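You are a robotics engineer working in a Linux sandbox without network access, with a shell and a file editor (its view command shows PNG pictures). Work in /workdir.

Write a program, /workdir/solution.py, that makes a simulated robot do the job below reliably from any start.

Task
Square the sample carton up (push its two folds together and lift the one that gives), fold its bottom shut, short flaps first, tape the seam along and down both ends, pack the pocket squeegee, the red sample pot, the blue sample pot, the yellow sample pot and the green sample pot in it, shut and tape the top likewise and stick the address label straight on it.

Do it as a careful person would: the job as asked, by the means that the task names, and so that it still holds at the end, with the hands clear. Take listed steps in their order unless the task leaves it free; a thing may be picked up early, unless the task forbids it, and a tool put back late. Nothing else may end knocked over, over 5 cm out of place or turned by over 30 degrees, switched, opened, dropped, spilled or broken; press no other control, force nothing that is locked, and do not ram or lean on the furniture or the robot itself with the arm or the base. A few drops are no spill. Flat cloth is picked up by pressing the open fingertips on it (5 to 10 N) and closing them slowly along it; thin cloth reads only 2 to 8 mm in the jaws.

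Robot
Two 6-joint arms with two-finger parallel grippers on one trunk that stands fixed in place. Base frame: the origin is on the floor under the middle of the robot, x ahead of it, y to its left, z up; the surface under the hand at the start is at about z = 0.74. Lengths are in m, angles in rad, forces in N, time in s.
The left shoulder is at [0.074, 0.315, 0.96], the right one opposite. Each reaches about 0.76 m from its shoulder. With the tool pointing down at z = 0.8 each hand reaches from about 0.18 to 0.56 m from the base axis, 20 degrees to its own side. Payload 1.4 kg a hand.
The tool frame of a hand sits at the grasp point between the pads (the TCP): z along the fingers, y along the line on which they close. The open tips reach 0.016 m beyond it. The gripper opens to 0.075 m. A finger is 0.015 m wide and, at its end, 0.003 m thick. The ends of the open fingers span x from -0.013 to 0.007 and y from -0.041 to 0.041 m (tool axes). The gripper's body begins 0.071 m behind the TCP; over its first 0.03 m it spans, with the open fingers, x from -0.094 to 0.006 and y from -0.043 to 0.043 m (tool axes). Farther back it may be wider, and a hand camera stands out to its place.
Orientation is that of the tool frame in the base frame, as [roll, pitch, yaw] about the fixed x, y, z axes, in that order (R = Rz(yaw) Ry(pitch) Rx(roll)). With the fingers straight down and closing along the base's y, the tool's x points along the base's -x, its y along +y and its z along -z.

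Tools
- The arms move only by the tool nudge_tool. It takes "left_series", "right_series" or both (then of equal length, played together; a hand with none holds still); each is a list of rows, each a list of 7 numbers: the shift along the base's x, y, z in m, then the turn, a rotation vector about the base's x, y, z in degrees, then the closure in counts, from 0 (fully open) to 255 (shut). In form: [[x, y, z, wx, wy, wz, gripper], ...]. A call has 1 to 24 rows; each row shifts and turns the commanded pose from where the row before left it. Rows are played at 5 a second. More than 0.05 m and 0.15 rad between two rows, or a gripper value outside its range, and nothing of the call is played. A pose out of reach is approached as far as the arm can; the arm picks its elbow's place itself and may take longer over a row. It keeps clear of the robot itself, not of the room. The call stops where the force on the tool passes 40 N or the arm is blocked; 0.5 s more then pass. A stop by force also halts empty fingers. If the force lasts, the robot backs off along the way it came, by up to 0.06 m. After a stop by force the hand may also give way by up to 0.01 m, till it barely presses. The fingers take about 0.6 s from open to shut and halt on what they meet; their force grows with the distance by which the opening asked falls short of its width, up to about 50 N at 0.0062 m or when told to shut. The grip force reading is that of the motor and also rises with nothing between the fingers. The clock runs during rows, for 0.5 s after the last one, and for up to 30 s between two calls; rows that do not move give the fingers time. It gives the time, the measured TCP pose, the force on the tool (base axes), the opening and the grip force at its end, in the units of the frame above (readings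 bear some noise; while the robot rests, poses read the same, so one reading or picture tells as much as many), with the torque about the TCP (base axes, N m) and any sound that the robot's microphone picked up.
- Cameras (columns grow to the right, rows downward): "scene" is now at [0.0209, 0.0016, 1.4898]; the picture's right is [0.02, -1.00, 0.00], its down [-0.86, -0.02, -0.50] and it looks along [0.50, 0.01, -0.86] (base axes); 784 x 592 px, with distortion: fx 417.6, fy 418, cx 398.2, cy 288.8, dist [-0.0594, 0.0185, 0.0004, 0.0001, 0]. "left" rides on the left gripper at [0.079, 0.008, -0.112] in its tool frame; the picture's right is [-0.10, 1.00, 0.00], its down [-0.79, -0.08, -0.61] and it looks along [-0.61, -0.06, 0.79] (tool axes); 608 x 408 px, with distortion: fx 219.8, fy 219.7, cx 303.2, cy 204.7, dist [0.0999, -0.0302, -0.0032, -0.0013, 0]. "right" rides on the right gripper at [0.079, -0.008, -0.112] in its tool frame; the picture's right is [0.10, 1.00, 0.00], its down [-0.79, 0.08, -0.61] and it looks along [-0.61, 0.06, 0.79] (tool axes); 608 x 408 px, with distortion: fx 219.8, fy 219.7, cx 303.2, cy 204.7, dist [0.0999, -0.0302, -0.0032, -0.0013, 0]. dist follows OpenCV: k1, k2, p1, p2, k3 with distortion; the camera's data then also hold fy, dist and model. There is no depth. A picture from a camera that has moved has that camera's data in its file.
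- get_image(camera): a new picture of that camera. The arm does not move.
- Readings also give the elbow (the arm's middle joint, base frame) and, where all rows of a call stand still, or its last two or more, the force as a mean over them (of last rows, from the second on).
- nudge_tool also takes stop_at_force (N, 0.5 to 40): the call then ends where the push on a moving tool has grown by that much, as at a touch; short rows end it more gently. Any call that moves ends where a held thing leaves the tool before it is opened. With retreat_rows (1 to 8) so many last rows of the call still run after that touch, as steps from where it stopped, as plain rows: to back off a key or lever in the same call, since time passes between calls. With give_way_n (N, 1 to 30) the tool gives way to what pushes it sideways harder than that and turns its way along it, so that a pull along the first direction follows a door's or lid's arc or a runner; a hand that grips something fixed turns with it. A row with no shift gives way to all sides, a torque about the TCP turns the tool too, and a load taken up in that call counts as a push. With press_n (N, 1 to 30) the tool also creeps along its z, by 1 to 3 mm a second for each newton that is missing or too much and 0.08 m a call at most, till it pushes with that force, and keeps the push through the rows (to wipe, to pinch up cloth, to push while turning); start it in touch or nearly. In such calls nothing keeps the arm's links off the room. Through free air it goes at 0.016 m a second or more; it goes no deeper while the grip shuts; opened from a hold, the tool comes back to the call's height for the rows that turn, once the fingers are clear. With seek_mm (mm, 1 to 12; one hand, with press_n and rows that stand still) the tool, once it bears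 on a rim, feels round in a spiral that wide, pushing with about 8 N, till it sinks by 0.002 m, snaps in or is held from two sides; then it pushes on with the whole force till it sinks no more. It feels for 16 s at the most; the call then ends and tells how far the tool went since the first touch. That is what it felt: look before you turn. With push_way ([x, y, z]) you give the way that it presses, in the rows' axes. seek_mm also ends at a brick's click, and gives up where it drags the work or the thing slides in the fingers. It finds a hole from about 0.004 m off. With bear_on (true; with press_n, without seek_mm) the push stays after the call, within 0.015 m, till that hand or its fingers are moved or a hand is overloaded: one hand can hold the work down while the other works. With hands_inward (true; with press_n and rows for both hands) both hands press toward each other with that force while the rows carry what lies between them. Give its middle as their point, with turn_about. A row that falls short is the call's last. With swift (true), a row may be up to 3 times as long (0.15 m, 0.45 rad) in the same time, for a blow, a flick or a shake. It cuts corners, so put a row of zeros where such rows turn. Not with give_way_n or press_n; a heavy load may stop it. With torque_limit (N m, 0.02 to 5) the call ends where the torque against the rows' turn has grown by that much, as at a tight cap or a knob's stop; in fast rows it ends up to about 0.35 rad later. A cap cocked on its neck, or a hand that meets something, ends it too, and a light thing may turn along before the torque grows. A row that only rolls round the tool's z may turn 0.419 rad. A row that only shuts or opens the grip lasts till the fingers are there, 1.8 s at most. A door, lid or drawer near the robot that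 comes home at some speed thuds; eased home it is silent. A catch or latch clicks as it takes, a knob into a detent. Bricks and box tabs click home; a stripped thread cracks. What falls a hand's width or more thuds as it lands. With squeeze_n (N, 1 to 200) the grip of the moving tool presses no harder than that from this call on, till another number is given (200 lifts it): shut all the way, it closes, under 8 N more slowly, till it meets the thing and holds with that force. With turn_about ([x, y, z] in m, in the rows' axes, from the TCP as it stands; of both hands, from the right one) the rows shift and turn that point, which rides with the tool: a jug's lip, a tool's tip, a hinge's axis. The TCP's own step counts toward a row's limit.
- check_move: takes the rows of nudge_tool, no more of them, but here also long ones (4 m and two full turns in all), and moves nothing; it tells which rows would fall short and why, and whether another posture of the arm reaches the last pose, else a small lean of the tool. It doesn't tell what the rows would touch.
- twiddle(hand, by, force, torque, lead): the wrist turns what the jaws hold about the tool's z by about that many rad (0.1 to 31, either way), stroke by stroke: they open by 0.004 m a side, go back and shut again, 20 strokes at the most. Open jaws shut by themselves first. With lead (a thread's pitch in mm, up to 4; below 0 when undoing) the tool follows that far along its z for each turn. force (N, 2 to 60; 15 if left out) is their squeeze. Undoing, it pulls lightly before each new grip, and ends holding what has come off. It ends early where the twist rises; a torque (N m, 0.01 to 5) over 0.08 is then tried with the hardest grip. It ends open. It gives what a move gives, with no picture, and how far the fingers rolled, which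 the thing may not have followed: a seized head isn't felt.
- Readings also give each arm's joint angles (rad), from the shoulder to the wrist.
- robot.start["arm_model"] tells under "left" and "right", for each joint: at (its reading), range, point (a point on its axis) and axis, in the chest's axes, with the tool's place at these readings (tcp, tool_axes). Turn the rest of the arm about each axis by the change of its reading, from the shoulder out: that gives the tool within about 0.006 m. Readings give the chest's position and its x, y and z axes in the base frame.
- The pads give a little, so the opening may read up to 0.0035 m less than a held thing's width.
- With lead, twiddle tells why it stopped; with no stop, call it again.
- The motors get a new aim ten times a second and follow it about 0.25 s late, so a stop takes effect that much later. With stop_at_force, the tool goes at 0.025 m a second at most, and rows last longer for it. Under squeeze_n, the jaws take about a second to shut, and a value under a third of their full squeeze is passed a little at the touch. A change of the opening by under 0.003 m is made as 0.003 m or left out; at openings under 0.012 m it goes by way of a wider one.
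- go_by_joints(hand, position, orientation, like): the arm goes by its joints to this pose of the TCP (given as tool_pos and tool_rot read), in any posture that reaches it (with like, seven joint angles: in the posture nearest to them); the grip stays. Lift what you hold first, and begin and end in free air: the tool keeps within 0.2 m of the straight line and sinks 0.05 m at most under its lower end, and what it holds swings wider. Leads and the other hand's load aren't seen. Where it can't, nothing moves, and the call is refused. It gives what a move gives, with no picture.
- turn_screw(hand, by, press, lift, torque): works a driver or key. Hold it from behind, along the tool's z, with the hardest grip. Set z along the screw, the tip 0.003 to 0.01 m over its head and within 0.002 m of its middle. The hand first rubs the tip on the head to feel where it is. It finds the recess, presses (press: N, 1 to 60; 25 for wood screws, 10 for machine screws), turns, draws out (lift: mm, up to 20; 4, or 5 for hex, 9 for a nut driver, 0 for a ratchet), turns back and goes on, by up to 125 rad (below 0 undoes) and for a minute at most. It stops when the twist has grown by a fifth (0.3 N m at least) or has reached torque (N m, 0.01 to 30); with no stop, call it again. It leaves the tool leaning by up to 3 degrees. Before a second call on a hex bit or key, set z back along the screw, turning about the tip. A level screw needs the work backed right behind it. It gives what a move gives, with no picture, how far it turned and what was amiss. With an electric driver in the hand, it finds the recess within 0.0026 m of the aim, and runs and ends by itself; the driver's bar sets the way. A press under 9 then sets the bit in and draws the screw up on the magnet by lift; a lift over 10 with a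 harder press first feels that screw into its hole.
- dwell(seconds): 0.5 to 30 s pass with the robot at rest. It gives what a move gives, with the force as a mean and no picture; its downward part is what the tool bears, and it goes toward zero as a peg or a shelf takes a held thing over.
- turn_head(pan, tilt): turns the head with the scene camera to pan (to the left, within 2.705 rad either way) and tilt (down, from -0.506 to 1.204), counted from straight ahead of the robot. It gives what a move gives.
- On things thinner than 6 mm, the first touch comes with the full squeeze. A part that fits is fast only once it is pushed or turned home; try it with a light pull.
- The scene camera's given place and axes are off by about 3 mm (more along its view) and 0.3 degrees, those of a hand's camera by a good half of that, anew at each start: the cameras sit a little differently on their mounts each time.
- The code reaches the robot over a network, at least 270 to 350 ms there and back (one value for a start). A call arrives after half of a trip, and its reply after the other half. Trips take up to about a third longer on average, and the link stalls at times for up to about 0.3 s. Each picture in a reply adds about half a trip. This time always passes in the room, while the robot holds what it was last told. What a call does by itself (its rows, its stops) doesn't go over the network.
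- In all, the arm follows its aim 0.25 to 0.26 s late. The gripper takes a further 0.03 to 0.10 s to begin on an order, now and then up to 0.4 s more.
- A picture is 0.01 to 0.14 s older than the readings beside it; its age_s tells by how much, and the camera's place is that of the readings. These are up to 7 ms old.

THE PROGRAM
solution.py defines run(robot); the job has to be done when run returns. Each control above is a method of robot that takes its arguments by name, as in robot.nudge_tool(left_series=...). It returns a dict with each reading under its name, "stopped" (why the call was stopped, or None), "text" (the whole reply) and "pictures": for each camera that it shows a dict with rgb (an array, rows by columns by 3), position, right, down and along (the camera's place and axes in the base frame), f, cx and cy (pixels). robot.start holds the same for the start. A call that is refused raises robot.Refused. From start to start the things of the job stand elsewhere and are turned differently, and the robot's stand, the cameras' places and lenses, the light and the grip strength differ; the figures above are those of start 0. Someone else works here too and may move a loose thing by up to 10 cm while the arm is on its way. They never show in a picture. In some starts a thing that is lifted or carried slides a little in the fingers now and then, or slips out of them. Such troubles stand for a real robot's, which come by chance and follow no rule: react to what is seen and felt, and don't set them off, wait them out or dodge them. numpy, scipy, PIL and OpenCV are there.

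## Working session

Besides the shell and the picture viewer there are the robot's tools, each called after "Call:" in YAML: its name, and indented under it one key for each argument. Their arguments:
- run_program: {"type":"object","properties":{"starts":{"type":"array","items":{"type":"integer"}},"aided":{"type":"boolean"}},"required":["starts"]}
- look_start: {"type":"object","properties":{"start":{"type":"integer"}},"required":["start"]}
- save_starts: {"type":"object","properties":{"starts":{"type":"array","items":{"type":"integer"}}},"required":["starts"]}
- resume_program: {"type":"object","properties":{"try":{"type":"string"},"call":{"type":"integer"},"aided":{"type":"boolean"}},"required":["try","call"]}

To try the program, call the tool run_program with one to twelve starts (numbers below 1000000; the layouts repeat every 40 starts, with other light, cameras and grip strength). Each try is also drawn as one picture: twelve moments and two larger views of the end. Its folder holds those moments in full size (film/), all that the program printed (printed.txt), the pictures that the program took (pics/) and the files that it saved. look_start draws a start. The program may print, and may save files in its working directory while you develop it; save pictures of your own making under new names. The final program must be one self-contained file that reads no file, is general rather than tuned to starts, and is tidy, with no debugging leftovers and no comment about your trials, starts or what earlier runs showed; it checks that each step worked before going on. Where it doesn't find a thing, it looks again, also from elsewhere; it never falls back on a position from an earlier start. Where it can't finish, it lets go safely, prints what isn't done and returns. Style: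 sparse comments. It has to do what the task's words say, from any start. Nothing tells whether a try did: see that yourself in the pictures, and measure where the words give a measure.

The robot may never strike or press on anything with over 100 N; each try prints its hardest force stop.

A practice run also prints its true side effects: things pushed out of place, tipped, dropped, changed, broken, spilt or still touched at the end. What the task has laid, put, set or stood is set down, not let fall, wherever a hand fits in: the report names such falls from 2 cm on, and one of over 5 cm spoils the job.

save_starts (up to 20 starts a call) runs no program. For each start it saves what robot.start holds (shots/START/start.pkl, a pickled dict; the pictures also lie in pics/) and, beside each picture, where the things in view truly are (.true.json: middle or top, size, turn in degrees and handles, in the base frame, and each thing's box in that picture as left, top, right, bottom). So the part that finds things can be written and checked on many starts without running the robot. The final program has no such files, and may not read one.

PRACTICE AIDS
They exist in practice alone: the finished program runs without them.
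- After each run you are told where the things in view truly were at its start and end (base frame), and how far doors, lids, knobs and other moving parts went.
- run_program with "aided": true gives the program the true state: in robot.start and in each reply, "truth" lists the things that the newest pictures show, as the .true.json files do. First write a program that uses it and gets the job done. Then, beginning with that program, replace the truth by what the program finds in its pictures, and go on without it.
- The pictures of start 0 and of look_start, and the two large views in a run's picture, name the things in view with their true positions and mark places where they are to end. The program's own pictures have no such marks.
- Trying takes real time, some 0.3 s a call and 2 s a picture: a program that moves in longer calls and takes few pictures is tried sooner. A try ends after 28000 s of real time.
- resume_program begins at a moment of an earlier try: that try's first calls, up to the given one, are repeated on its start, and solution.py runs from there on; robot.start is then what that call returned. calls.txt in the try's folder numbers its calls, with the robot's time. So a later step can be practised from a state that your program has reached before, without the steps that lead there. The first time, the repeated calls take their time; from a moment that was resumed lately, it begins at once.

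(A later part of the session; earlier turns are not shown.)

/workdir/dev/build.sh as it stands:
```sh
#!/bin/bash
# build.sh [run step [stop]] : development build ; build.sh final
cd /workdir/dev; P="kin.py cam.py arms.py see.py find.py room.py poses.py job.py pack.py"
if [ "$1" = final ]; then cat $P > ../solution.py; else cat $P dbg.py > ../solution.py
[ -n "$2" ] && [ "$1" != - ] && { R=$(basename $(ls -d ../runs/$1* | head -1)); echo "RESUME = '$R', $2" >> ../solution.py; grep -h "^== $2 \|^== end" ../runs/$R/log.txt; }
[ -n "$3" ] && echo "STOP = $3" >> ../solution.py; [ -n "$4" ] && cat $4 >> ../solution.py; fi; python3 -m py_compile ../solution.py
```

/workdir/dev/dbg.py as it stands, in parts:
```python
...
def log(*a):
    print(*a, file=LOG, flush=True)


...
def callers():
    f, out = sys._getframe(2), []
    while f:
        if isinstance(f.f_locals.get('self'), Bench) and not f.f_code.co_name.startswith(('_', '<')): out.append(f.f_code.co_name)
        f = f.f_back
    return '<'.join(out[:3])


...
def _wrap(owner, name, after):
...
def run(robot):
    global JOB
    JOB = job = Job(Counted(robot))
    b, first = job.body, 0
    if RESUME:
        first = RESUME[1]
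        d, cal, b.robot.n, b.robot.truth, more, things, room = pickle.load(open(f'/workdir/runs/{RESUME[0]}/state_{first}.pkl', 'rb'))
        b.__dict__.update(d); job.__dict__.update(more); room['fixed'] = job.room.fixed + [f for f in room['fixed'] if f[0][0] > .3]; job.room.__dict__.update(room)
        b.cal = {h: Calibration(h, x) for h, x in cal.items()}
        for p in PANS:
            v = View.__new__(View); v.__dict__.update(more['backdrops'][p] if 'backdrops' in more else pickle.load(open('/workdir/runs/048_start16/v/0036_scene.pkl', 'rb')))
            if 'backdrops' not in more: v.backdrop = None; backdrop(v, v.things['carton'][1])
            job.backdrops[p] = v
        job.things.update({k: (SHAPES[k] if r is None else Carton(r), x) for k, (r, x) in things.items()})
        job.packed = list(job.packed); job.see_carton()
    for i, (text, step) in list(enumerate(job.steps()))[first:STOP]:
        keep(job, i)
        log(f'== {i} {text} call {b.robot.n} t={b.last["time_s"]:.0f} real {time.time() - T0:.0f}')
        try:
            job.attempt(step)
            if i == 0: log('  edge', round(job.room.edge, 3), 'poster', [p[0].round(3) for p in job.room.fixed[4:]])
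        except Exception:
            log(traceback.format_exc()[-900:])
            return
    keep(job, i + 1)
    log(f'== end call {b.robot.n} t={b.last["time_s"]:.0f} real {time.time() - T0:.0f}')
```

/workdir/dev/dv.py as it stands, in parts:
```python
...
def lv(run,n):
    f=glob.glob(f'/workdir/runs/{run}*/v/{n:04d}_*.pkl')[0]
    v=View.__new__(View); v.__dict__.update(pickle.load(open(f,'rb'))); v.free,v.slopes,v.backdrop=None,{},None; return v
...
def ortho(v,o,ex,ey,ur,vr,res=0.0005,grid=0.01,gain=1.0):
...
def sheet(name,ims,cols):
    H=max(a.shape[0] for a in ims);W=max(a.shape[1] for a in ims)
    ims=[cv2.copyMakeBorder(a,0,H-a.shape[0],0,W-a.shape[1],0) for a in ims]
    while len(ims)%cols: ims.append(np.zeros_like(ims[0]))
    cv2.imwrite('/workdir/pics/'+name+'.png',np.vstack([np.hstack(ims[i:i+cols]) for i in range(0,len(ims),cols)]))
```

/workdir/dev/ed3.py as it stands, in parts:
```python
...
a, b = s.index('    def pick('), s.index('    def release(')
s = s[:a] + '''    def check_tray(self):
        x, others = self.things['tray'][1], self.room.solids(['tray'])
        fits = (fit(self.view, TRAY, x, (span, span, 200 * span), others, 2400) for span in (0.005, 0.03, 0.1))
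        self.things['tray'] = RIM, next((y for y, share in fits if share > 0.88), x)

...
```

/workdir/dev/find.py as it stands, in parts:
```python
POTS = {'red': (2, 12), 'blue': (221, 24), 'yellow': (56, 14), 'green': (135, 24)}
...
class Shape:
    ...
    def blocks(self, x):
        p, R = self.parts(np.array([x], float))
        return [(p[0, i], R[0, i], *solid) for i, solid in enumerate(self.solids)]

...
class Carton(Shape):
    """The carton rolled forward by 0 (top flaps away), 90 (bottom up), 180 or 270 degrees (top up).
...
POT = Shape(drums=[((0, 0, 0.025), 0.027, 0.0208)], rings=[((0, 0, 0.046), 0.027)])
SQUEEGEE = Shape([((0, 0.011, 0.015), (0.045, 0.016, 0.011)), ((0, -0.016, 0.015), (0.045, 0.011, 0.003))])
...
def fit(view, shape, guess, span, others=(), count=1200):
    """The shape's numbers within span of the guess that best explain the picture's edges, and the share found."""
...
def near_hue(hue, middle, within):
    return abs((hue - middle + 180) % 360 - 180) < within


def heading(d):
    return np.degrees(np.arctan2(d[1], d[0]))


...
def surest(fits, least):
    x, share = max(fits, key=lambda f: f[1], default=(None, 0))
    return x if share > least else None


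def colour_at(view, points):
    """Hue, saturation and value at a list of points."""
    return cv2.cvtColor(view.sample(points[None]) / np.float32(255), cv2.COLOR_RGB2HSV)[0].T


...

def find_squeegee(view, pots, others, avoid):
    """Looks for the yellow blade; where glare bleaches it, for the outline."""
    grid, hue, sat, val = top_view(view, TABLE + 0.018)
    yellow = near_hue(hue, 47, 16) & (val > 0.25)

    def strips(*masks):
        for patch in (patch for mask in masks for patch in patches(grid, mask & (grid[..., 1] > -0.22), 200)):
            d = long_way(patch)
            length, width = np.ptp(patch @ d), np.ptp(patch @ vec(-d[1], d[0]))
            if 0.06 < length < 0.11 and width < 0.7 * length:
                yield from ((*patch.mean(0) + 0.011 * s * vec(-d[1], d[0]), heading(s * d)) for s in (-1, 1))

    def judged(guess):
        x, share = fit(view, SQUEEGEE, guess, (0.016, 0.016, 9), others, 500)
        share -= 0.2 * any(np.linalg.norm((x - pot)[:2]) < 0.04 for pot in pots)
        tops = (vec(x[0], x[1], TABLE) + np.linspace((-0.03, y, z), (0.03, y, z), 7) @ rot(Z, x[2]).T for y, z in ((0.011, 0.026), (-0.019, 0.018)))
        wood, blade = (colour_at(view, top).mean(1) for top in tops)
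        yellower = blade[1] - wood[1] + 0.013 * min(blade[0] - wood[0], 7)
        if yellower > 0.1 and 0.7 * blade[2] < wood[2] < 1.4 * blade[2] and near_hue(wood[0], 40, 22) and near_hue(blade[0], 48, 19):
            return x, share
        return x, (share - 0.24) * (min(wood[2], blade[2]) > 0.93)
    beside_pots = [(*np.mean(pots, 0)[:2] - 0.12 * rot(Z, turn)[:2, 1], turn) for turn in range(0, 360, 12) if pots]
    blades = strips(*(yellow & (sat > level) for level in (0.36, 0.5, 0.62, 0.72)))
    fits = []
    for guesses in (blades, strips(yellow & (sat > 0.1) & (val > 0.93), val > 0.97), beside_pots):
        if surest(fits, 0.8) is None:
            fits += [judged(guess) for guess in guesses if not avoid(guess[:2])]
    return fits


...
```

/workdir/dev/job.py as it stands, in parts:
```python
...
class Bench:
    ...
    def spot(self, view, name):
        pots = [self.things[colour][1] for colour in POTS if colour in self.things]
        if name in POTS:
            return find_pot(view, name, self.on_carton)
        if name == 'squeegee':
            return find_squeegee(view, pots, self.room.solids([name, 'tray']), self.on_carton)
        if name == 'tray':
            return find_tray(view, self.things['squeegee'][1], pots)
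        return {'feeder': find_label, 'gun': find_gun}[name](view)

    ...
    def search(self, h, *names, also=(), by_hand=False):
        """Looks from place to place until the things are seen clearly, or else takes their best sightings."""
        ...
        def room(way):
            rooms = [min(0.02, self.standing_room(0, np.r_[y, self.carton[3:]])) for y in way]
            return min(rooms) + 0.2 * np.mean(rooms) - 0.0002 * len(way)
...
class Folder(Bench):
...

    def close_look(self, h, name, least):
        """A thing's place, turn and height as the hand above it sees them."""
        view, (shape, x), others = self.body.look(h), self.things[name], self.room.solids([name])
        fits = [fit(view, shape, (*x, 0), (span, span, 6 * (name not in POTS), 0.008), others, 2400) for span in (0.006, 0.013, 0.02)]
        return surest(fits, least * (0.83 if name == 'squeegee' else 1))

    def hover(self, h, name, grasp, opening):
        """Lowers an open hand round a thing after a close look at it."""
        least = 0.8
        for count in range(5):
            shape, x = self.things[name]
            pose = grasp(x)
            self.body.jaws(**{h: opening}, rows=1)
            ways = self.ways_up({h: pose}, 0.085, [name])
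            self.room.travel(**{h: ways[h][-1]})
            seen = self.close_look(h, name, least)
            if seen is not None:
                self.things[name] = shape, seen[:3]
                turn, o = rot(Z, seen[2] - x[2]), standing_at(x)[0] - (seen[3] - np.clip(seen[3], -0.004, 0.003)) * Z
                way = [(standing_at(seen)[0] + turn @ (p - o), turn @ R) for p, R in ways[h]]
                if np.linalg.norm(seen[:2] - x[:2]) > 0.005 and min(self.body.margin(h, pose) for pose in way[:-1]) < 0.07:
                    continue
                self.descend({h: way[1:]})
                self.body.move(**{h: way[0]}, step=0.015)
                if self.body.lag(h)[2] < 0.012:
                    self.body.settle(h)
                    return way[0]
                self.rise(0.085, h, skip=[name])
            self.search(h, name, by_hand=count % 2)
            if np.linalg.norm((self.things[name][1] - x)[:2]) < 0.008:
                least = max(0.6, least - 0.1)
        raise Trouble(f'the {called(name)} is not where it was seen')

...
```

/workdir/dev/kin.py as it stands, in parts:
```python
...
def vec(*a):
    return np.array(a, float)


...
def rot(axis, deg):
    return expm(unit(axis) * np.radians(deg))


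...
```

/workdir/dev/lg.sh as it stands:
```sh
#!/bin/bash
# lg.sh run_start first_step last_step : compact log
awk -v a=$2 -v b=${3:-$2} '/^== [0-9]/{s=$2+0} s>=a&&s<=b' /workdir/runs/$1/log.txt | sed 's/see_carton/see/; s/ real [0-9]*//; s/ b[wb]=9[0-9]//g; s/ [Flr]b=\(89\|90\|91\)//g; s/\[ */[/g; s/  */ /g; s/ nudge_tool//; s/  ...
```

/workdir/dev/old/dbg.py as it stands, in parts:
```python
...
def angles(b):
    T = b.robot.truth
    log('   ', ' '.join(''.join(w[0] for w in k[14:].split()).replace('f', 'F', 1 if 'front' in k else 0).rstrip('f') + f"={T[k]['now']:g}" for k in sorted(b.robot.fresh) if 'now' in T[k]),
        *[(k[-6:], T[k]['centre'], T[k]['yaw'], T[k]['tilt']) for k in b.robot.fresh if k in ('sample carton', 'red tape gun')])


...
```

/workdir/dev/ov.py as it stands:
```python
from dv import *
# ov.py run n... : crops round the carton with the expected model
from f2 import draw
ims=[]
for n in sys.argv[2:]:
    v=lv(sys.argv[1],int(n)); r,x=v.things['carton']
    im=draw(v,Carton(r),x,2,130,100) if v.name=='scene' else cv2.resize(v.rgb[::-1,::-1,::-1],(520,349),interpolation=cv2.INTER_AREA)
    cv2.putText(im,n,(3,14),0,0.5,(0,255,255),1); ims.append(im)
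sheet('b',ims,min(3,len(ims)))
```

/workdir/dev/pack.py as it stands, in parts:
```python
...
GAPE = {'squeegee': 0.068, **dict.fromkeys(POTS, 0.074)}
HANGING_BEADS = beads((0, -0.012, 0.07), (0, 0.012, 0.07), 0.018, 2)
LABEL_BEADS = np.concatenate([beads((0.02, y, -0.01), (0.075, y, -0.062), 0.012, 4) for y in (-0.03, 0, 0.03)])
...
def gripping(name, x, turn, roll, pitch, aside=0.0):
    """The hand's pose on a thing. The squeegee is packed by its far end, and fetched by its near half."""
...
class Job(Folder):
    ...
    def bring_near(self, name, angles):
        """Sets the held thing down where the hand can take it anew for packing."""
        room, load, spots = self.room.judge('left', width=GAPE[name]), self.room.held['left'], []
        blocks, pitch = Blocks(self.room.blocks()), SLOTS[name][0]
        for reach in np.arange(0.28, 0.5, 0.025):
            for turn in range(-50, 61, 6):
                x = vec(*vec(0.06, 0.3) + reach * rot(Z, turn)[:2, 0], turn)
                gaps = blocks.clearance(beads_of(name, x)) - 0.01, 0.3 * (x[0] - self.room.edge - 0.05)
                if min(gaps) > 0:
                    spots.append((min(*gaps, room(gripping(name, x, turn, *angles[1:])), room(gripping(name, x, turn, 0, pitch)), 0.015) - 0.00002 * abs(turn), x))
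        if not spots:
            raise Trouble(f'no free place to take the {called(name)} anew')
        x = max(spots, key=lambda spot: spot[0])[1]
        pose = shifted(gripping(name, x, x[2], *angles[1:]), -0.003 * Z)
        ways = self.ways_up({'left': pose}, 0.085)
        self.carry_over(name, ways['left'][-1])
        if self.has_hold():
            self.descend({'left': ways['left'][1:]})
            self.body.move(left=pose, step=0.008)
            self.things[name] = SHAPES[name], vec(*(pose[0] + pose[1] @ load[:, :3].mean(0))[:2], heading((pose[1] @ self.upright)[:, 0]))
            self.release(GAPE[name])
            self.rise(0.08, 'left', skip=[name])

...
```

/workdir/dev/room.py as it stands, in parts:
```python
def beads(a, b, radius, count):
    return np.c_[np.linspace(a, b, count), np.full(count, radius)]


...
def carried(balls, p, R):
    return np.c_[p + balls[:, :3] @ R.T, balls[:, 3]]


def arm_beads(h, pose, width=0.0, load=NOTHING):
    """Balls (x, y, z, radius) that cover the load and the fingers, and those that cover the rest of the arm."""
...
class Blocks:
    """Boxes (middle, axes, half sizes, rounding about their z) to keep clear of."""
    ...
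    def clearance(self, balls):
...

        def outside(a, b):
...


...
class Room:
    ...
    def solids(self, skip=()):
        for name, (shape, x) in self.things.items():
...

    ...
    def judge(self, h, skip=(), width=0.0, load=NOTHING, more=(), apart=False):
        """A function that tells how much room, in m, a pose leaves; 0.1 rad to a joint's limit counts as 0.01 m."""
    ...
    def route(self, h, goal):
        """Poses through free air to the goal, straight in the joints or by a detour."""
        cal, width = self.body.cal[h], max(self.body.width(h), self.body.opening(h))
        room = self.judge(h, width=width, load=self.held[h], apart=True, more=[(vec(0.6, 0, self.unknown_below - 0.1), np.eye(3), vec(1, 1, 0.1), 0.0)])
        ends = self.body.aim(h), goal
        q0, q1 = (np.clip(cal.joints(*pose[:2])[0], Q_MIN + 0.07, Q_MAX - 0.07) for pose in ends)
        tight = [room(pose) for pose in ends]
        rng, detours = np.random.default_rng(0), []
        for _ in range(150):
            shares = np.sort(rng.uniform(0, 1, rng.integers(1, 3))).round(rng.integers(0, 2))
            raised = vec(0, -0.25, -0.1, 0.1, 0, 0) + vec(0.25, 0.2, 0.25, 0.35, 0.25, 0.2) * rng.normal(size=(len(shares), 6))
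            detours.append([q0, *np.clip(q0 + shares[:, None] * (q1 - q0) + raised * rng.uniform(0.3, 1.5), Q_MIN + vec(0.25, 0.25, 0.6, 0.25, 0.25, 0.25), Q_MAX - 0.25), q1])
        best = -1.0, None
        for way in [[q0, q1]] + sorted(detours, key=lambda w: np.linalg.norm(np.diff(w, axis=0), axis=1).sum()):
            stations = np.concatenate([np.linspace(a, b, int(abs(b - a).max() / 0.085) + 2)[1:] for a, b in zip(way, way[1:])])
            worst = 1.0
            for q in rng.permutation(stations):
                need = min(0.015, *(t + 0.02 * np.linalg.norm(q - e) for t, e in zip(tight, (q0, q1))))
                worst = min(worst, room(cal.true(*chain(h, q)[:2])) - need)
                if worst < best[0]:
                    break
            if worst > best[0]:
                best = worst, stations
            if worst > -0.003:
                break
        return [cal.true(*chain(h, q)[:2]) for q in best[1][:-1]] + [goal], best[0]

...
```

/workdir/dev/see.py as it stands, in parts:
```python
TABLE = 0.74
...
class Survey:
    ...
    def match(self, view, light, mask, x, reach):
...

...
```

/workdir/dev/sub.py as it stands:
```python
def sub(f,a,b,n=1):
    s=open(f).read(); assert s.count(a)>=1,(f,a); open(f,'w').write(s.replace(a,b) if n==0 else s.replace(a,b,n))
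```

View /workdir/pics/a.png

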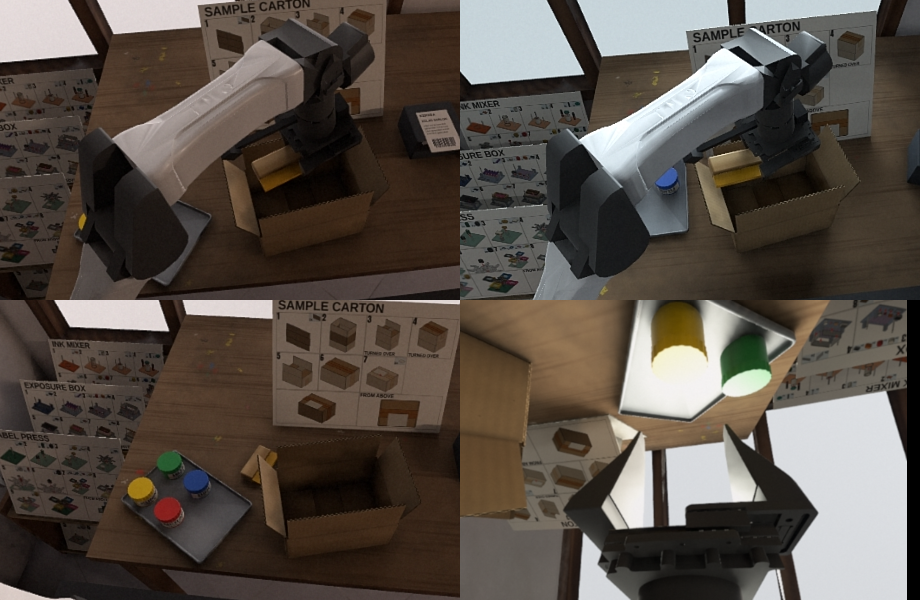

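```bash
cd /workdir/dev; cat > e1.py <<'E'


def _routed(r, room, h, goal):
    if 'carry_over' in callers():
        B = Blocks(Carton(270).blocks(JOB.carton))
        for p in r[0]:
            tips, arm = arm_beads(h, p, .054, room.held[h][:-2])
            log('   way', (p[0] * 1000).round(), round(heading(-p[1][:, 0])), round(B.clearance(tips) * 1000), round(B.clearance(arm) * 1000), round(B.clearance(carried(HANGING_BEADS, *p[:2])) * 1000))


_wrap(Room, 'route', _routed)
E
./build.sh 095_start91 8 9 e1.py
```

```text
== 8 pack the squeegee call 462 t=1024 real 1140
```

Call:
resume_program:
  try: "095_start91"
  call: 462
  aided: true

```text
start 91: the program ran to its end; ended at 1248 s after 101 calls; force stops 0; side effects: none; picture: runs/096_start91/film.png
truly, at the start (base frame, m): sample carton middle [0.424, -0.067, 0.742], turned -86.0 degrees; pocket squeegee middle [0.343, 0.228, 0.755], turned -27.0 degrees; sample carton inside top [0.379, -0.07, 0.818], turned -86.0 degrees; red sample pot middle [0.346, 0.318, 0.765], turned -42.0 degrees; blue sample pot middle [0.42, 0.274, 0.765], turned -33.0 degrees; yellow sample pot middle [0.389, 0.391, 0.765], turned -24.0 degrees; green sample pot middle [0.463, 0.348, 0.765], turned -15.0 degrees; address label middle [0.524, -0.379, 0.815], turned -88.0 degrees; goods tray middle [0.383, 0.296, 0.746], turned -30.0 degrees; sample carton right bottom flap middle [0.351, -0.252, 0.744], turned to -0.0 degrees (shut 90.0, open 0.0); sample carton back bottom flap middle [0.345, -0.222, 0.751], turned to 0.0 degrees (shut 90.0, open 0.0); red tape gun middle [0.466, -0.545, 0.769], turned 7.0 degrees; sample carton right wall middle [0.436, -0.246, 0.744], turned to 2.0 degrees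 (shut 90.0, open 0.0); sample carton back wall middle [0.434, -0.216, 0.751], turned to 178.0 degrees (shut 90.0, open 0.0); label feeder middle [0.55, -0.378, 0.777], turned -88.0 degrees; sample carton left wall middle [0.422, -0.037, 0.748], turned to 2.0 degrees (shut 90.0, open 0.0)
truly, at the end (base frame, m): sample carton middle [0.455, -0.008, 0.792], turned -76.0 degrees; pocket squeegee middle [0.486, 0.147, 0.751], turned -21.0 degrees; red sample pot middle [0.346, 0.318, 0.765], turned -42.0 degrees; blue sample pot middle [0.42, 0.274, 0.765], turned -33.0 degrees; yellow sample pot middle [0.389, 0.391, 0.765], turned -24.0 degrees; green sample pot middle [0.463, 0.348, 0.765], turned -15.0 degrees; address label middle [0.524, -0.379, 0.815], turned -88.0 degrees; red tape gun middle [0.477, -0.553, 0.769], turned 23.0 degrees; goods tray middle [0.383, 0.296, 0.746], turned -30.0 degrees; label feeder middle [0.55, -0.378, 0.777], turned -88.0 degrees; sample carton right top flap middle [0.409, -0.143, 0.875], turned to -19.9 degrees (shut 90.0, open 0.0); sample carton left top flap middle [0.351, 0.092, 0.874], turned to -24.4 degrees (shut 90.0, open 0.0)
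truly, parts that move: sample carton right bottom flap turns from 90 (shut) to 0 (open) degrees: -0 at the start, -0.1 to 150.9 on the way, 90 at the end; sample carton back bottom flap turns from 90 (shut) to 0 (open) degrees: 0 at the start, 0 to 90.4 on the way, 90.3 at the end; sample carton right wall turns from 90 (shut) to 0 (open) degrees: 2 at the start, 2 to 135 on the way, 89.6 at the end; sample carton back wall turns from 90 (shut) to 0 (open) degrees: 178 at the start, 45 to 178 on the way, 90.4 at the end; sample carton left wall turns from 90 (shut) to 0 (open) degrees: 2 at the start, 2 to 135 on the way, 89.6 at the end; sample carton left bottom flap turns from 90 (shut) to 0 (open) degrees: 0 at the start, 0 to 149.5 on the way, 90 at the end; sample carton front bottom flap turns from 90 (shut) to 0 (open) degrees: 0 at the start, -0.3 to 90.5 on the way, 90.3 at the end; sample carton left top flap turns from 90 (shut) to 0 (open) degrees: 0 at the start, -51 to 2.8 on the way, -24.4 at the end
```

```bash
cd /workdir/dev; set -f; W=110 ./lg.sh 096_start91 8 8 | sed -n 5,32p
```

```text
 grip squeegee [-27. 0. 7. 0.] room 6
 #488 hover squeegee [342 225 -26.2] err [-1 -3 0.8] 0.82
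 way [385. 200. 892.] -27 29 70 73
 way [401. 188. 904.] -30 22 79 52
 way [416. 175. 918.] -32 13 87 32
 way [429. 162. 931.] -34 12 95 19
 way [441. 148. 945.] -36 21 105 18
 way [452. 135. 960.] -39 31 113 22
 way [461. 121. 974.] -41 38 123 26
 way [470. 106. 989.] -43 46 134 32
 way [476. 92. 1004.] -46 55 147 41
 way [482. 78. 1020.] -48 62 161 51
 way [486. 65. 1035.] -51 71 171 63
 way [488. 51. 1050.] -53 84 178 75
 way [490. 38. 1065.] -56 96 185 88
 way [490. 25. 1080.] -59 109 193 101
 way [464. 5. 1063.] -61 100 189 69
 way [438. -12. 1047.] -64 96 189 47
 way [410. -27. 1033.] -67 93 182 37
 way [381. -38. 1020.] -70 82 167 45
 #494 still_there 0.28
 #494 lower_in failed
 #496 see [388 -52 -80.4 89.1 0 -25 0 -28] 0.72 | T rt=-22 rw=90
 ** #496 TROUBLE the squeegee does not go into the carton put_in<pack<attempt
 way [297. 513. 993.] 31 384 340 410
 way [325. 503. 994.] 28 373 338 393
 way [352. 491. 994.] 24 360 335 373
 way [379. 475. 993.] 21 343 330 352
```

```bash
cd /workdir/dev; python3 - <<'E'
from sub import sub
sub('room.py','''        room = self.judge(h, width=width, load=self.held[h], apart=True, more=[(vec(0.6, 0, self.unknown_below - 0.1), np.eye(3), vec(1, 1, 0.1), 0.0)])
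''','''        berths = [(middle, R, half + 0.014, rounding + 0.014) for middle, R, half, rounding in self.solids()]
        unknown = vec(0.6, 0, self.unknown_below - 0.1), np.eye(3), vec(1, 1, 0.1), 0.0
        room = self.judge(h, self.things, width, self.held[h], [*berths, unknown], apart=True)
''')
sub('room.py',"t + 0.02 * np.linalg.norm(q - e)","t + 0.03 * np.linalg.norm(q - e)")
sub('pack.py',"HANGING_BEADS = beads((0, -0.012, 0.07), (0, 0.012, 0.07), 0.018, 2)","HANGING_BEADS = np.concatenate([beads((0, y, 0.07), (-0.065, y, 0.035), 0.018, 3) for y in (-0.012, 0.012)])")
sub('pack.py','''                    spots.append((min(*gaps, room(gripping(name, x, turn, *angles[1:])), room(gripping(name, x, turn, 0, pitch)), 0.015) - 0.00002 * abs(turn), x))
''','''                    rooms = (room(gripping(name, x, turn, *lean)) for lean in (angles[1:], (0, pitch)))
                    spots.append((min(*gaps, *rooms, 0.015) - 0.00002 * abs(turn) - 0.05 * max(0, 0.26 - x[1]), x))
''')
sub('job.py','''        least = 0.8
        for count in range(5):''','''        confirmed = False
        for count in range(5):''')
sub('job.py','''            seen = self.close_look(h, name, least)
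            if seen is not None:
''','''            seen = self.close_look(h, name, confirmed)
            if seen is not None:
''')
sub('job.py','''            if np.linalg.norm((self.things[name][1] - x)[:2]) < 0.008:
                least = max(0.6, least - 0.1)
''','''            confirmed = np.linalg.norm((self.things[name][1] - x)[:2]) < 0.008
''')
sub('job.py','''    def close_look(self, h, name, least):
        """A thing's place, turn and height as the hand above it sees them."""''','''    def close_look(self, h, name, confirmed):
        """A thing's place, turn and height as the hand above it sees them. A place confirmed from elsewhere holds where glare blinds the hand."""''')
sub('job.py','''        return surest(fits, least * (0.83 if name == 'squeegee' else 1))
''','''        least = 0.66 if name == 'squeegee' else 0.8
        return surest([*fits, (vec(*x, 0), 0.85 * least)], 0 if confirmed else least)
''')
E
cat > f20.py <<'E'
from dv import *
ims=[]
for n in (519,521,523,525,527,529):
    v=lv('095_start91',n); pots=[v.things[c][1] for c in POTS]; O=[b for x in pots for b in POT.blocks(x)]+Carton(270).blocks(v.things['carton'][1])
    x,s=fit(v,SQUEEGEE,(.495,.146,-22),(.01,.01,5),O,400)
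    tops = (vec(x[0], x[1], TABLE) + np.linspace((-0.03, y, z), (0.03, y, z), 7) @ rot(Z, x[2]).T for y, z in ((0.011, 0.026), (-0.019, 0.018)))
    print(n,[(np.round(x,3).tolist(),round(float(s),2)) for x,s in sorted(find_squeegee(v,pots,O,lambda p:False),key=lambda f:-f[1])[:1]],x.round(3),round(s,2),*(colour_at(v, top).mean(1).round(2) for top in tops))
    ims.append(ortho(v,vec(.495,.146,TABLE+.02),-Y,X,(-.1,.1),(-.1,.1),res=.0012,grid=0.1,gain=1.5))
sheet('a',ims,6)
E
./r f20.py; python3 ov.py 095_start99 166 226 266 2>&1 | tail -1; ls ../runs/095_start99/v | sed -n 28,50p | tr '\n' ' ' | sed 's/_scene.pkl//g'
```

```text
519 [([0.395, 0.191, 9.693], 0.0)] [  0.491   0.143 -20.677] 0.94 [30.    0.49  0.41] [32.33  0.6   0.42]
521 [([0.395, 0.191, 10.041], 0.0)] [  0.491   0.143 -20.786] 0.93 [29.36  0.51  0.4 ] [31.59  0.57  0.44]
523 [([0.395, 0.193, 9.112], 0.0)] [  0.491   0.143 -20.953] 0.93 [29.68  0.49  0.42] [32.06  0.61  0.43]
525 [([0.421, 0.192, 10.016], 0.0)] [  0.483   0.147 -21.556] 0.93 [27.41  0.46  0.48] [30.38  0.6   0.55]
527 [([0.43, 0.195, 4.29], 0.0)] [  0.484   0.144 -21.254] 0.95 [27.13  0.47  0.44] [30.43  0.62  0.51]
529 [([0.425, 0.191, 1.241], 0.0)] [  0.482   0.15  -22.285] 0.94 [27.35  0.46  0.51] [30.38  0.6   0.6 ]
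IndexError: list index out of range
0104 0106 0108 0112 0135 0138 0162 0165 0181 0184 0202 0205 0222 0225 0242 0245 0262 0265 0279 0282 0301 0304 0318 
```

View /workdir/pics/a.png

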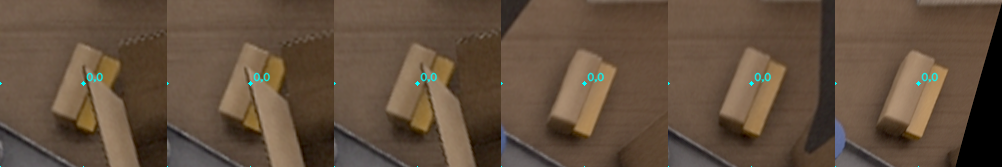

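```bash
cd /workdir/dev; python3 - <<'E'
from sub import sub
sub('find.py',"def find_squeegee(view, pots, others, avoid):","def find_squeegee(view, last, pots, others, avoid):")
sub('find.py',"yellow = near_hue(hue, 47, 16) & (val > 0.25)","yellow = near_hue(hue, 45, 19) & (val > 0.25)")
sub('find.py',"(0.36, 0.5, 0.62, 0.72)","(0.36, 0.47, 0.55, 0.63, 0.72)")
sub('find.py',"near_hue(wood[0], 40, 22) and near_hue(blade[0], 48, 19)","near_hue(wood[0], 40, 22) and near_hue(blade[0], 46, 21)")
sub('find.py',"for guesses in (blades, strips(","for guesses in ([*last, *blades], strips(")
sub('job.py','''        pots = [self.things[colour][1] for colour in POTS if colour in self.things]
''','''        pots, last = ([self.things[key][1] for key in keys if key in self.things] for keys in (POTS, [name]))
''')
sub('job.py',"find_squeegee(view, pots,","find_squeegee(view, last, pots,")
sub('f9.py',"find_squeegee(v,pots","find_squeegee(v,[],pots")
sub('f20.py',"find_squeegee(v,pots","find_squeegee(v,[],pots")
E
./r f20.py | cut -c1-50; python3 ov.py 095_start99 165 225 265; sed -n 1,95p find.py
```

```text
519 [([0.491, 0.143, -20.75], 0.94)] [  0.491   0.
521 [([0.467, 0.135, -150.205], 0.81)] [  0.491   
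523 [([0.491, 0.143, -20.978], 0.93)] [  0.491   0
525 [([0.483, 0.147, -21.502], 0.93)] [  0.483   0
527 [([0.484, 0.144, -21.305], 0.95)] [  0.484   0
529 [([0.482, 0.15, -22.352], 0.95)] [  0.482   0.


POTS = {'red': (2, 12), 'blue': (221, 24), 'yellow': (56, 14), 'green': (135, 24)}
HALF_L, HALF_W, FLAP = 0.107, 0.0765, 0.075
MIDDLE = {0: 0.0785, 90: 0.126, 180: 0.0785, 270: 0.0528}


def turns(axis, deg):
    return Rotation.from_rotvec(np.radians(np.reshape(deg, (-1, 1))) * axis).as_matrix()


def box_edges(half, least=0.02):
    steps, edges = np.linspace(-0.85, 0.85, 6), []
    for k in np.flatnonzero(2 * vec(*half) > least):
        for a, b in ((-1, -1), (-1, 1), (1, -1), (1, 1)):
            edges.append(np.roll(np.c_[steps, np.full(6, a), np.full(6, b)], k, axis=1) * half)
    return np.array(edges)


def ring_edges(radius):
    a = np.linspace(0, 2 * PI, 48, endpoint=False).reshape(8, 6)
    return radius * np.stack([np.cos(a), np.sin(a), 0 * a], -1)


class Shape:
    """Boxes, upright drums and level rings that stand on the table at x, y and a turn in degrees; a fourth number raises them."""

    def __init__(self, boxes=(), drums=(), rings=()):
        self.centres = np.array([part[0] for part in (*boxes, *drums, *rings)], float)
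        self.solids = [(vec(*half), 0.0) for _, half in boxes] + [(vec(r, r, h), r) for _, r, h in drums]
        self.edges = [box_edges(half) for _, half in boxes] + [np.zeros((0, 6, 3))] * len(drums) + [ring_edges(r) for _, r in rings]

    def local(self, x):
        return np.broadcast_to(self.centres, (len(x), *self.centres.shape)), np.broadcast_to(np.eye(3), (len(x), len(self.centres), 3, 3))

    def varied(self, x, changes):
        return x + changes

    def parts(self, x):
        (p, R), turn = self.local(x), turns(Z, x[:, 2])
        return np.c_[x[:, :2], TABLE + x[:, -1] * (x.shape[1] == 4)][:, None] + p @ turn.transpose(0, 2, 1), turn[:, None] @ R

    def blocks(self, x):
        p, R = self.parts(np.array([x], float))
        return [(p[0, i], R[0, i], *solid) for i, solid in enumerate(self.solids)]

    def points(self, x, chosen=None):
        p, R = self.parts(x)
        local = np.concatenate(self.edges)
        part = np.concatenate([np.full(len(e), i) for i, e in enumerate(self.edges)])
        if chosen is not None:
            local, part = local[chosen], part[chosen]
        return p[:, part, None] + local @ R[:, part].transpose(0, 1, 3, 2)


class Carton(Shape):
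    """The carton rolled forward by 0 (top flaps away), 90 (bottom up), 180 or 270 degrees (top up).
    After x, y and turn come the angle of its walls and the folds of the near, right, far and left flap at its open end."""

    def __init__(self, roll):
        self.roll = roll
        self.solids = [(vec(*half), 0.0) for w, h, f in 2 * [(0.105, 0.0505, 0.1005), (0.075, 0.0465, 0.071)]
                       for half in ((w, h, 0.002), (f, FLAP / 2, 0.002), (f, FLAP / 2, 0.002))]
        self.edges = [box_edges(half) for half, _ in self.solids]

    def varied(self, x, changes):
        """The upper wall of the lying tube, which shows best, stays put while the others lean."""
        y = x + changes
        if not self.roll:
            y[:, :2] += 0.075 * (np.cos(np.radians(x[..., 3])) - np.cos(np.radians(y[:, 3])))[:, None] * turns(Z, y[:, 2])[:, :2, 0]
        return y

    def local(self, x):
        n, shear = len(x), x[:, 3]
        p, R, corner = [], [], np.zeros((n, 3))
        for i in range(4):
            wall = turns(-Y, i // 2 * 180 + i % 2 * shear)
            w, h, _ = self.solids[3 * i][0]
            middle = corner + wall @ vec(w, 0, -0.0017)
            corner = corner + wall @ vec(2 * w, 0, 0)
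            p.append(middle), R.append(wall)
            for end in (-1, 1):
                shut = end == -1 and self.roll > 90
                fold = np.full(n, 90.0) if shut else x[:, 4 + (i if self.roll < 270 else (2 - i) % 4)] * ((end == -1) == (self.roll <= 90))
                flap = wall @ turns(X, end * fold)
                p.append(middle + wall @ vec(0, end * h, 0) + flap @ vec(0, end * FLAP / 2, 0)), R.append(flap)
        p, R = np.stack(p, 1), np.stack(R, 1)
        p = p - p[:, ::3].mean(1, keepdims=True)
        roll = rot(-X, self.roll)
        height = MIDDLE[self.roll] if self.roll else 0.0037 + 0.075 * np.sin(np.radians(shear))[:, None, None]
        return p @ roll.T + height * Z, roll @ R


MOUTH = Carton(0)
MOUTH.edges = [e[(e[:, :, 1] < -0.036).all(1) & (i % 3 == 1)] for i, e in enumerate(MOUTH.edges)]
```

View /workdir/pics/b.png

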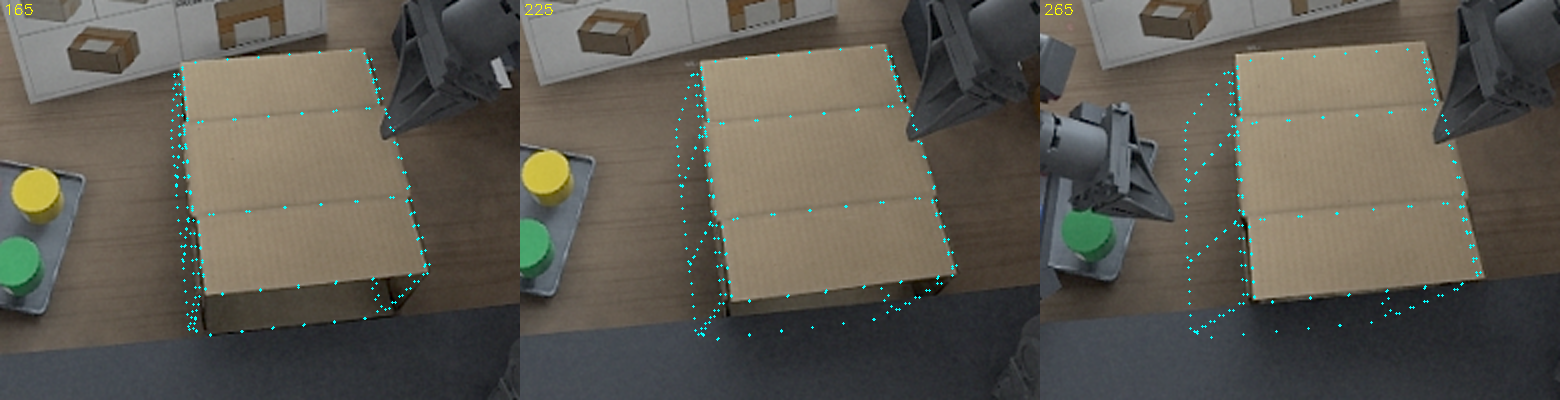

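```bash
cd /workdir/dev; sed -n 100,212p find.py
```

```text
GUN = Shape([((-0.092, -0.017, 0.027), (0.062, 0.012, 0.014))], [((0.036, 0.009, 0.027), 0.053, 0.0265), ((0.128, -0.04, 0.027), 0.026, 0.0265)],
            [((0.036, 0.009, 0.055), 0.037), ((0.036, 0.009, 0.054), 0.053)])


def in_sight(view, points, blocks):
    seen = (points - view.p) @ view.R[:, 2] > 0.03
    for centre, R, half, rounding in blocks:
        start, d = (points - centre) @ R, (view.p - points) @ R + 1e-9
        t = np.stack([(s * np.maximum(half - 0.0004 - vec(0.2, 0.2, 0) * rounding, 1e-4) - start) / d for s in (-1, 1)])
        seen &= (t.min(0).max(-1) > t.max(0).min(-1)) | (t.max(0).min(-1) < 0)
    return seen


def slopes(view, blur):
    """Gradients of the colours, relative to the brightness around; none on the robot or where the backdrop has the same."""
    if view.free is None:
        view.free = 1 - robot_mask(view).astype(np.float32)
    if blur not in view.slopes:
        picture = view.rgb.astype(np.float32)
        scale = blur * view.free / (cv2.GaussianBlur(picture.mean(2), (0, 0), 3 * blur + 2) + 20)
        smooth = cv2.GaussianBlur(picture, (0, 0), blur)
        found = [g * scale[..., None] for g in np.gradient(smooth, axis=(1, 0))]
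        if view.backdrop:
            middle = vec(0.5, -0.1, TABLE)
            shift = np.c_[np.eye(2), view.project(middle) - view.backdrop.project(middle)]
            fresh = [g - cv2.warpAffine(old, shift, (view.w, view.h)) for g, old in zip(found, slopes(view.backdrop, blur))]
            before, after = (cv2.GaussianBlur((gx * gx + gy * gy).sum(2), (0, 0), blur)[..., None] for gx, gy in (found, fresh))
            found = [np.where(after < before, new, g) for g, new in zip(found, fresh)]
        view.slopes[blur] = found
    return view.slopes[blur]


def backdrop(view, flat):
    """The picture with the flat carton blanked out."""
    view.free = 1 - robot_mask(view).astype(np.float32)
    hull = cv2.convexHull(view.project(Carton(0).points(flat[None]).reshape(-1, 3)).astype(np.int32))
    cv2.polylines(view.free, [hull], True, 0, 15)
    cv2.fillConvexPoly(view.free, hull, 0)
    view.slopes = {}
    return view


def edge_strength(view, points, seen, blur):
    px = view.project(points).astype(np.float32)
    t = np.gradient(px, axis=-2)
    t *= seen[..., None] / (np.linalg.norm(t, axis=-1, keepdims=True) + 1e-6)
    flat = px.reshape(len(px), -1, 2)
    gx, gy = (cv2.remap(g, flat, None, cv2.INTER_LINEAR).reshape(*px.shape[:-1], 3) for g in slopes(view, blur))
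    return np.linalg.norm((gx * t[..., 1:] - gy * t[..., :1]).sum(-2), axis=-1) / np.maximum(seen.sum(-1), 1)


def fit(view, shape, guess, span, others=(), count=1200):
    """The shape's numbers within span of the guess that best explain the picture's edges, and the share found."""
    rng, best, span = np.random.default_rng(0), vec(*guess), vec(*span)
    x = shape.varied(best, span * rng.uniform(-1, 1, (count, len(span))))
    spread = span * 1.5 / count ** (1 / max(3, np.count_nonzero(span)))
    for _ in range(9):
        points = shape.points(best[None])[0]
        seen = in_sight(view, points, shape.blocks(best) + list(others))
        chosen = seen.sum(1) > 2
        if not chosen.any():
            return best, 0.0
        px = view.project(points[chosen])
        pixels = np.linalg.norm(view.project(shape.points(best[None] + spread * (np.arange(len(span)) < 3), chosen)[0]) - px, axis=-1).mean()
        blur = min((0.8, 1.3, 2.0, 3.0, 4.5), key=lambda b: abs(b - 0.6 * pixels))
        weight = seen[chosen].mean(1) * np.sqrt(np.linalg.norm(px[:, 0] - px[:, -1], axis=1))
        strength = np.concatenate([edge_strength(view, shape.points(part, chosen), seen[chosen], blur) for part in np.array_split(x, len(x) // 1200 + 1)])
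        order = np.argsort(-(np.log1p(strength / 0.05) @ weight))
        best, found = x[order[0]], np.tanh(strength[order[0]] / 0.05)
        changed = (rng.random((400, len(span))) < 0.7) & (np.arange(400) % 20 > 0)[:, None]
        x = shape.varied(np.repeat(x[order[:20]], 20, axis=0), spread * rng.normal(size=changed.shape) * changed)
        spread = spread * 0.68
    free = view.sample(shape.points(best[None], chosen)[0], view.free).mean(1)
    return best, float(found @ weight / max(free @ weight, 0.5 * weight.sum()))


def edge_pixels(view, shape, x, others):
    points, lines = shape.points(x[None])[0], np.zeros((view.h, view.w), np.uint8)
    for px, seen in zip(np.round(8 * view.project(points)).astype(np.int32), in_sight(view, points, shape.blocks(x) + others)):
        if seen.sum() > 1:
            cv2.polylines(lines, [px[seen]], False, 1, 2, shift=3)
    return lines > 0


def ridges(view):
    """The pixels of a picture's thin edges, how clear they are, and twice the angle of their normals."""
    gx, gy = slopes(view, 0.8)
    size, tensor = np.sqrt((gx * gx + gy * gy).sum(2)), ((2 * gx * gy).sum(2), (gx * gx - gy * gy).sum(2))
    thin = cv2.Canny(*((3000 * size * f(np.arctan2(*tensor) / 2)).astype(np.int16) for f in (np.cos, np.sin)), 60, 60, L2gradient=True) > 0
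    twice = np.arctan2(*(cv2.GaussianBlur(t, (0, 0), 1.5)[thin] for t in tensor))
    return np.argwhere(thin)[:, ::-1], np.clip(25 * size[thin] - 0.5, 0, 1), twice


def explained(view, shape, x, others):
    """How much of the picture's edges lies on the shape's, less a share for the length of these."""
    (pixels, weight, twice), points = ridges(view), shape.points(x[None])[0]
    on = np.zeros(len(pixels), bool)
    for px, seen in zip(view.project(points), in_sight(view, points, shape.blocks(x) + others)):
        if seen.sum() > 1:
            a, b = px[seen][[0, -1]]
            angle = np.arctan2(*(b - a)[::-1])
            near = (abs((pixels - (a + b) / 2) @ _rz(angle)[:2, :2]) < (np.linalg.norm(b - a) / 2, 2)).all(1)
            on |= near & (np.cos(twice - 2 * angle) < -0.85)
    return weight[on].sum() - 0.027 * (edge_pixels(view, shape, x, others) * view.free).sum()


def still_there(before, view, shape, x):
    """The share of a shape's edges in an earlier picture that shows again where the robot does not hide it."""
    old, new = np.array(slopes(before, 1.3)), np.array(slopes(view, 1.3))
    lines = edge_pixels(before, shape, x, []) & (view.free > 0)
    return (old * new)[:, lines].sum() / ((old * old)[:, lines].sum() + 1e-9)
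```

```bash
cd /workdir/runs; cat > ../dev/w1.py <<'E'
import glob,re,collections,numpy as np
R=[];seqs=[]
for f in sorted(glob.glob('/workdir/runs/07[016]*/log.txt')+glob.glob('/workdir/runs/08[03]*/log.txt')+glob.glob('/workdir/runs/09[5-9]*/log.txt')+glob.glob('/workdir/runs/1[0-9][0-9]*/log.txt')):
    step=0;seq=[]
    for l in open(f):
        if l.startswith('== '): step=int(l.split()[1]) if l.split()[1]!='end' else 99
        m=re.match(r'  #(\d+) see_carton \[(\S+) (\S+) (\S+) (\S+).*\| T(.*)',l)
        if m and step==1:
            t=re.search(r'[lr]w=(\d+)',m[6]); b=re.search(r'bw=(\d+)',m[6])
            a=int(t[1]) if t else 180-int(b[1]) if b else None
            if a is not None and a>45: R.append((int(m[2]),int(m[3]),float(m[5])-a,a,f.split('/')[-2],m[1])); seq.append(a)
    if seq: seqs.append(seq)
for lo,hi in ((0,320),(320,345),(345,370),(370,400),(400,600)):
    e=np.array([r[2] for r in R if lo<=r[0]<hi]); print(lo,hi,len(e),e.mean().round(1),e.std().round(1),np.sort(abs(e))[-5:].round(1))
print([(r[4][:3]+r[4][9:],r[5],r[0],round(r[2],1)) for r in R if abs(r[2])>2.2 and '99' not in r[4]])
print(' '.join('-'.join(map(str,s)) for s in seqs))
E
python3 ../dev/w1.py
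```

```text
0 320 19 -8.9 10.0 [20.4 20.4 20.5 27.9 29.2]
320 345 47 0.0 0.9 [1.5 1.5 1.5 2.  2.6]
345 370 18 0.1 0.6 [0.8 1.1 1.2 1.4 1.4]
370 400 85 0.1 0.7 [1.4 1.5 1.7 1.9 1.9]
400 600 14 -0.6 0.9 [0.9 1.4 1.6 2.1 2.5]
[('08393', '209', 336, -2.6), ('08396', '166', 409, -2.5)]
93-89-93 64-93-92 64-93-91 65-93-89 65-93-90 64-93-90 64-93-90 65-93-90 65-93-90 64-68-93-91 64-93-89 66-93-89 66-93-91 65-93-90 64-93-91 65-93-91 63-66-93 64-93-89 93-90 64-93-90 72-93 76-93-91-91 83-93-89 74-93-92-91 77-93-90 79-93-89 79-93-91 73-93 83-93-90 79-93-92-91 76-93-89 78-93 77-93-91 80-93-89 70-93-90 76-93-91 74 76-93 81-93 74-93-90 78-93-91 78-93-90 76-93-91 77-93-91 93-92 78-93-90 80-93 77-93-91-90 75-93-91 76-93-91 79-93-89 93-91 81-93-91-90 74-93-90 82-93-90 79-93-90 73-93-90 80-93-90 82-93-90 71-93-93-93-93-93-93-93-93-93-93
```

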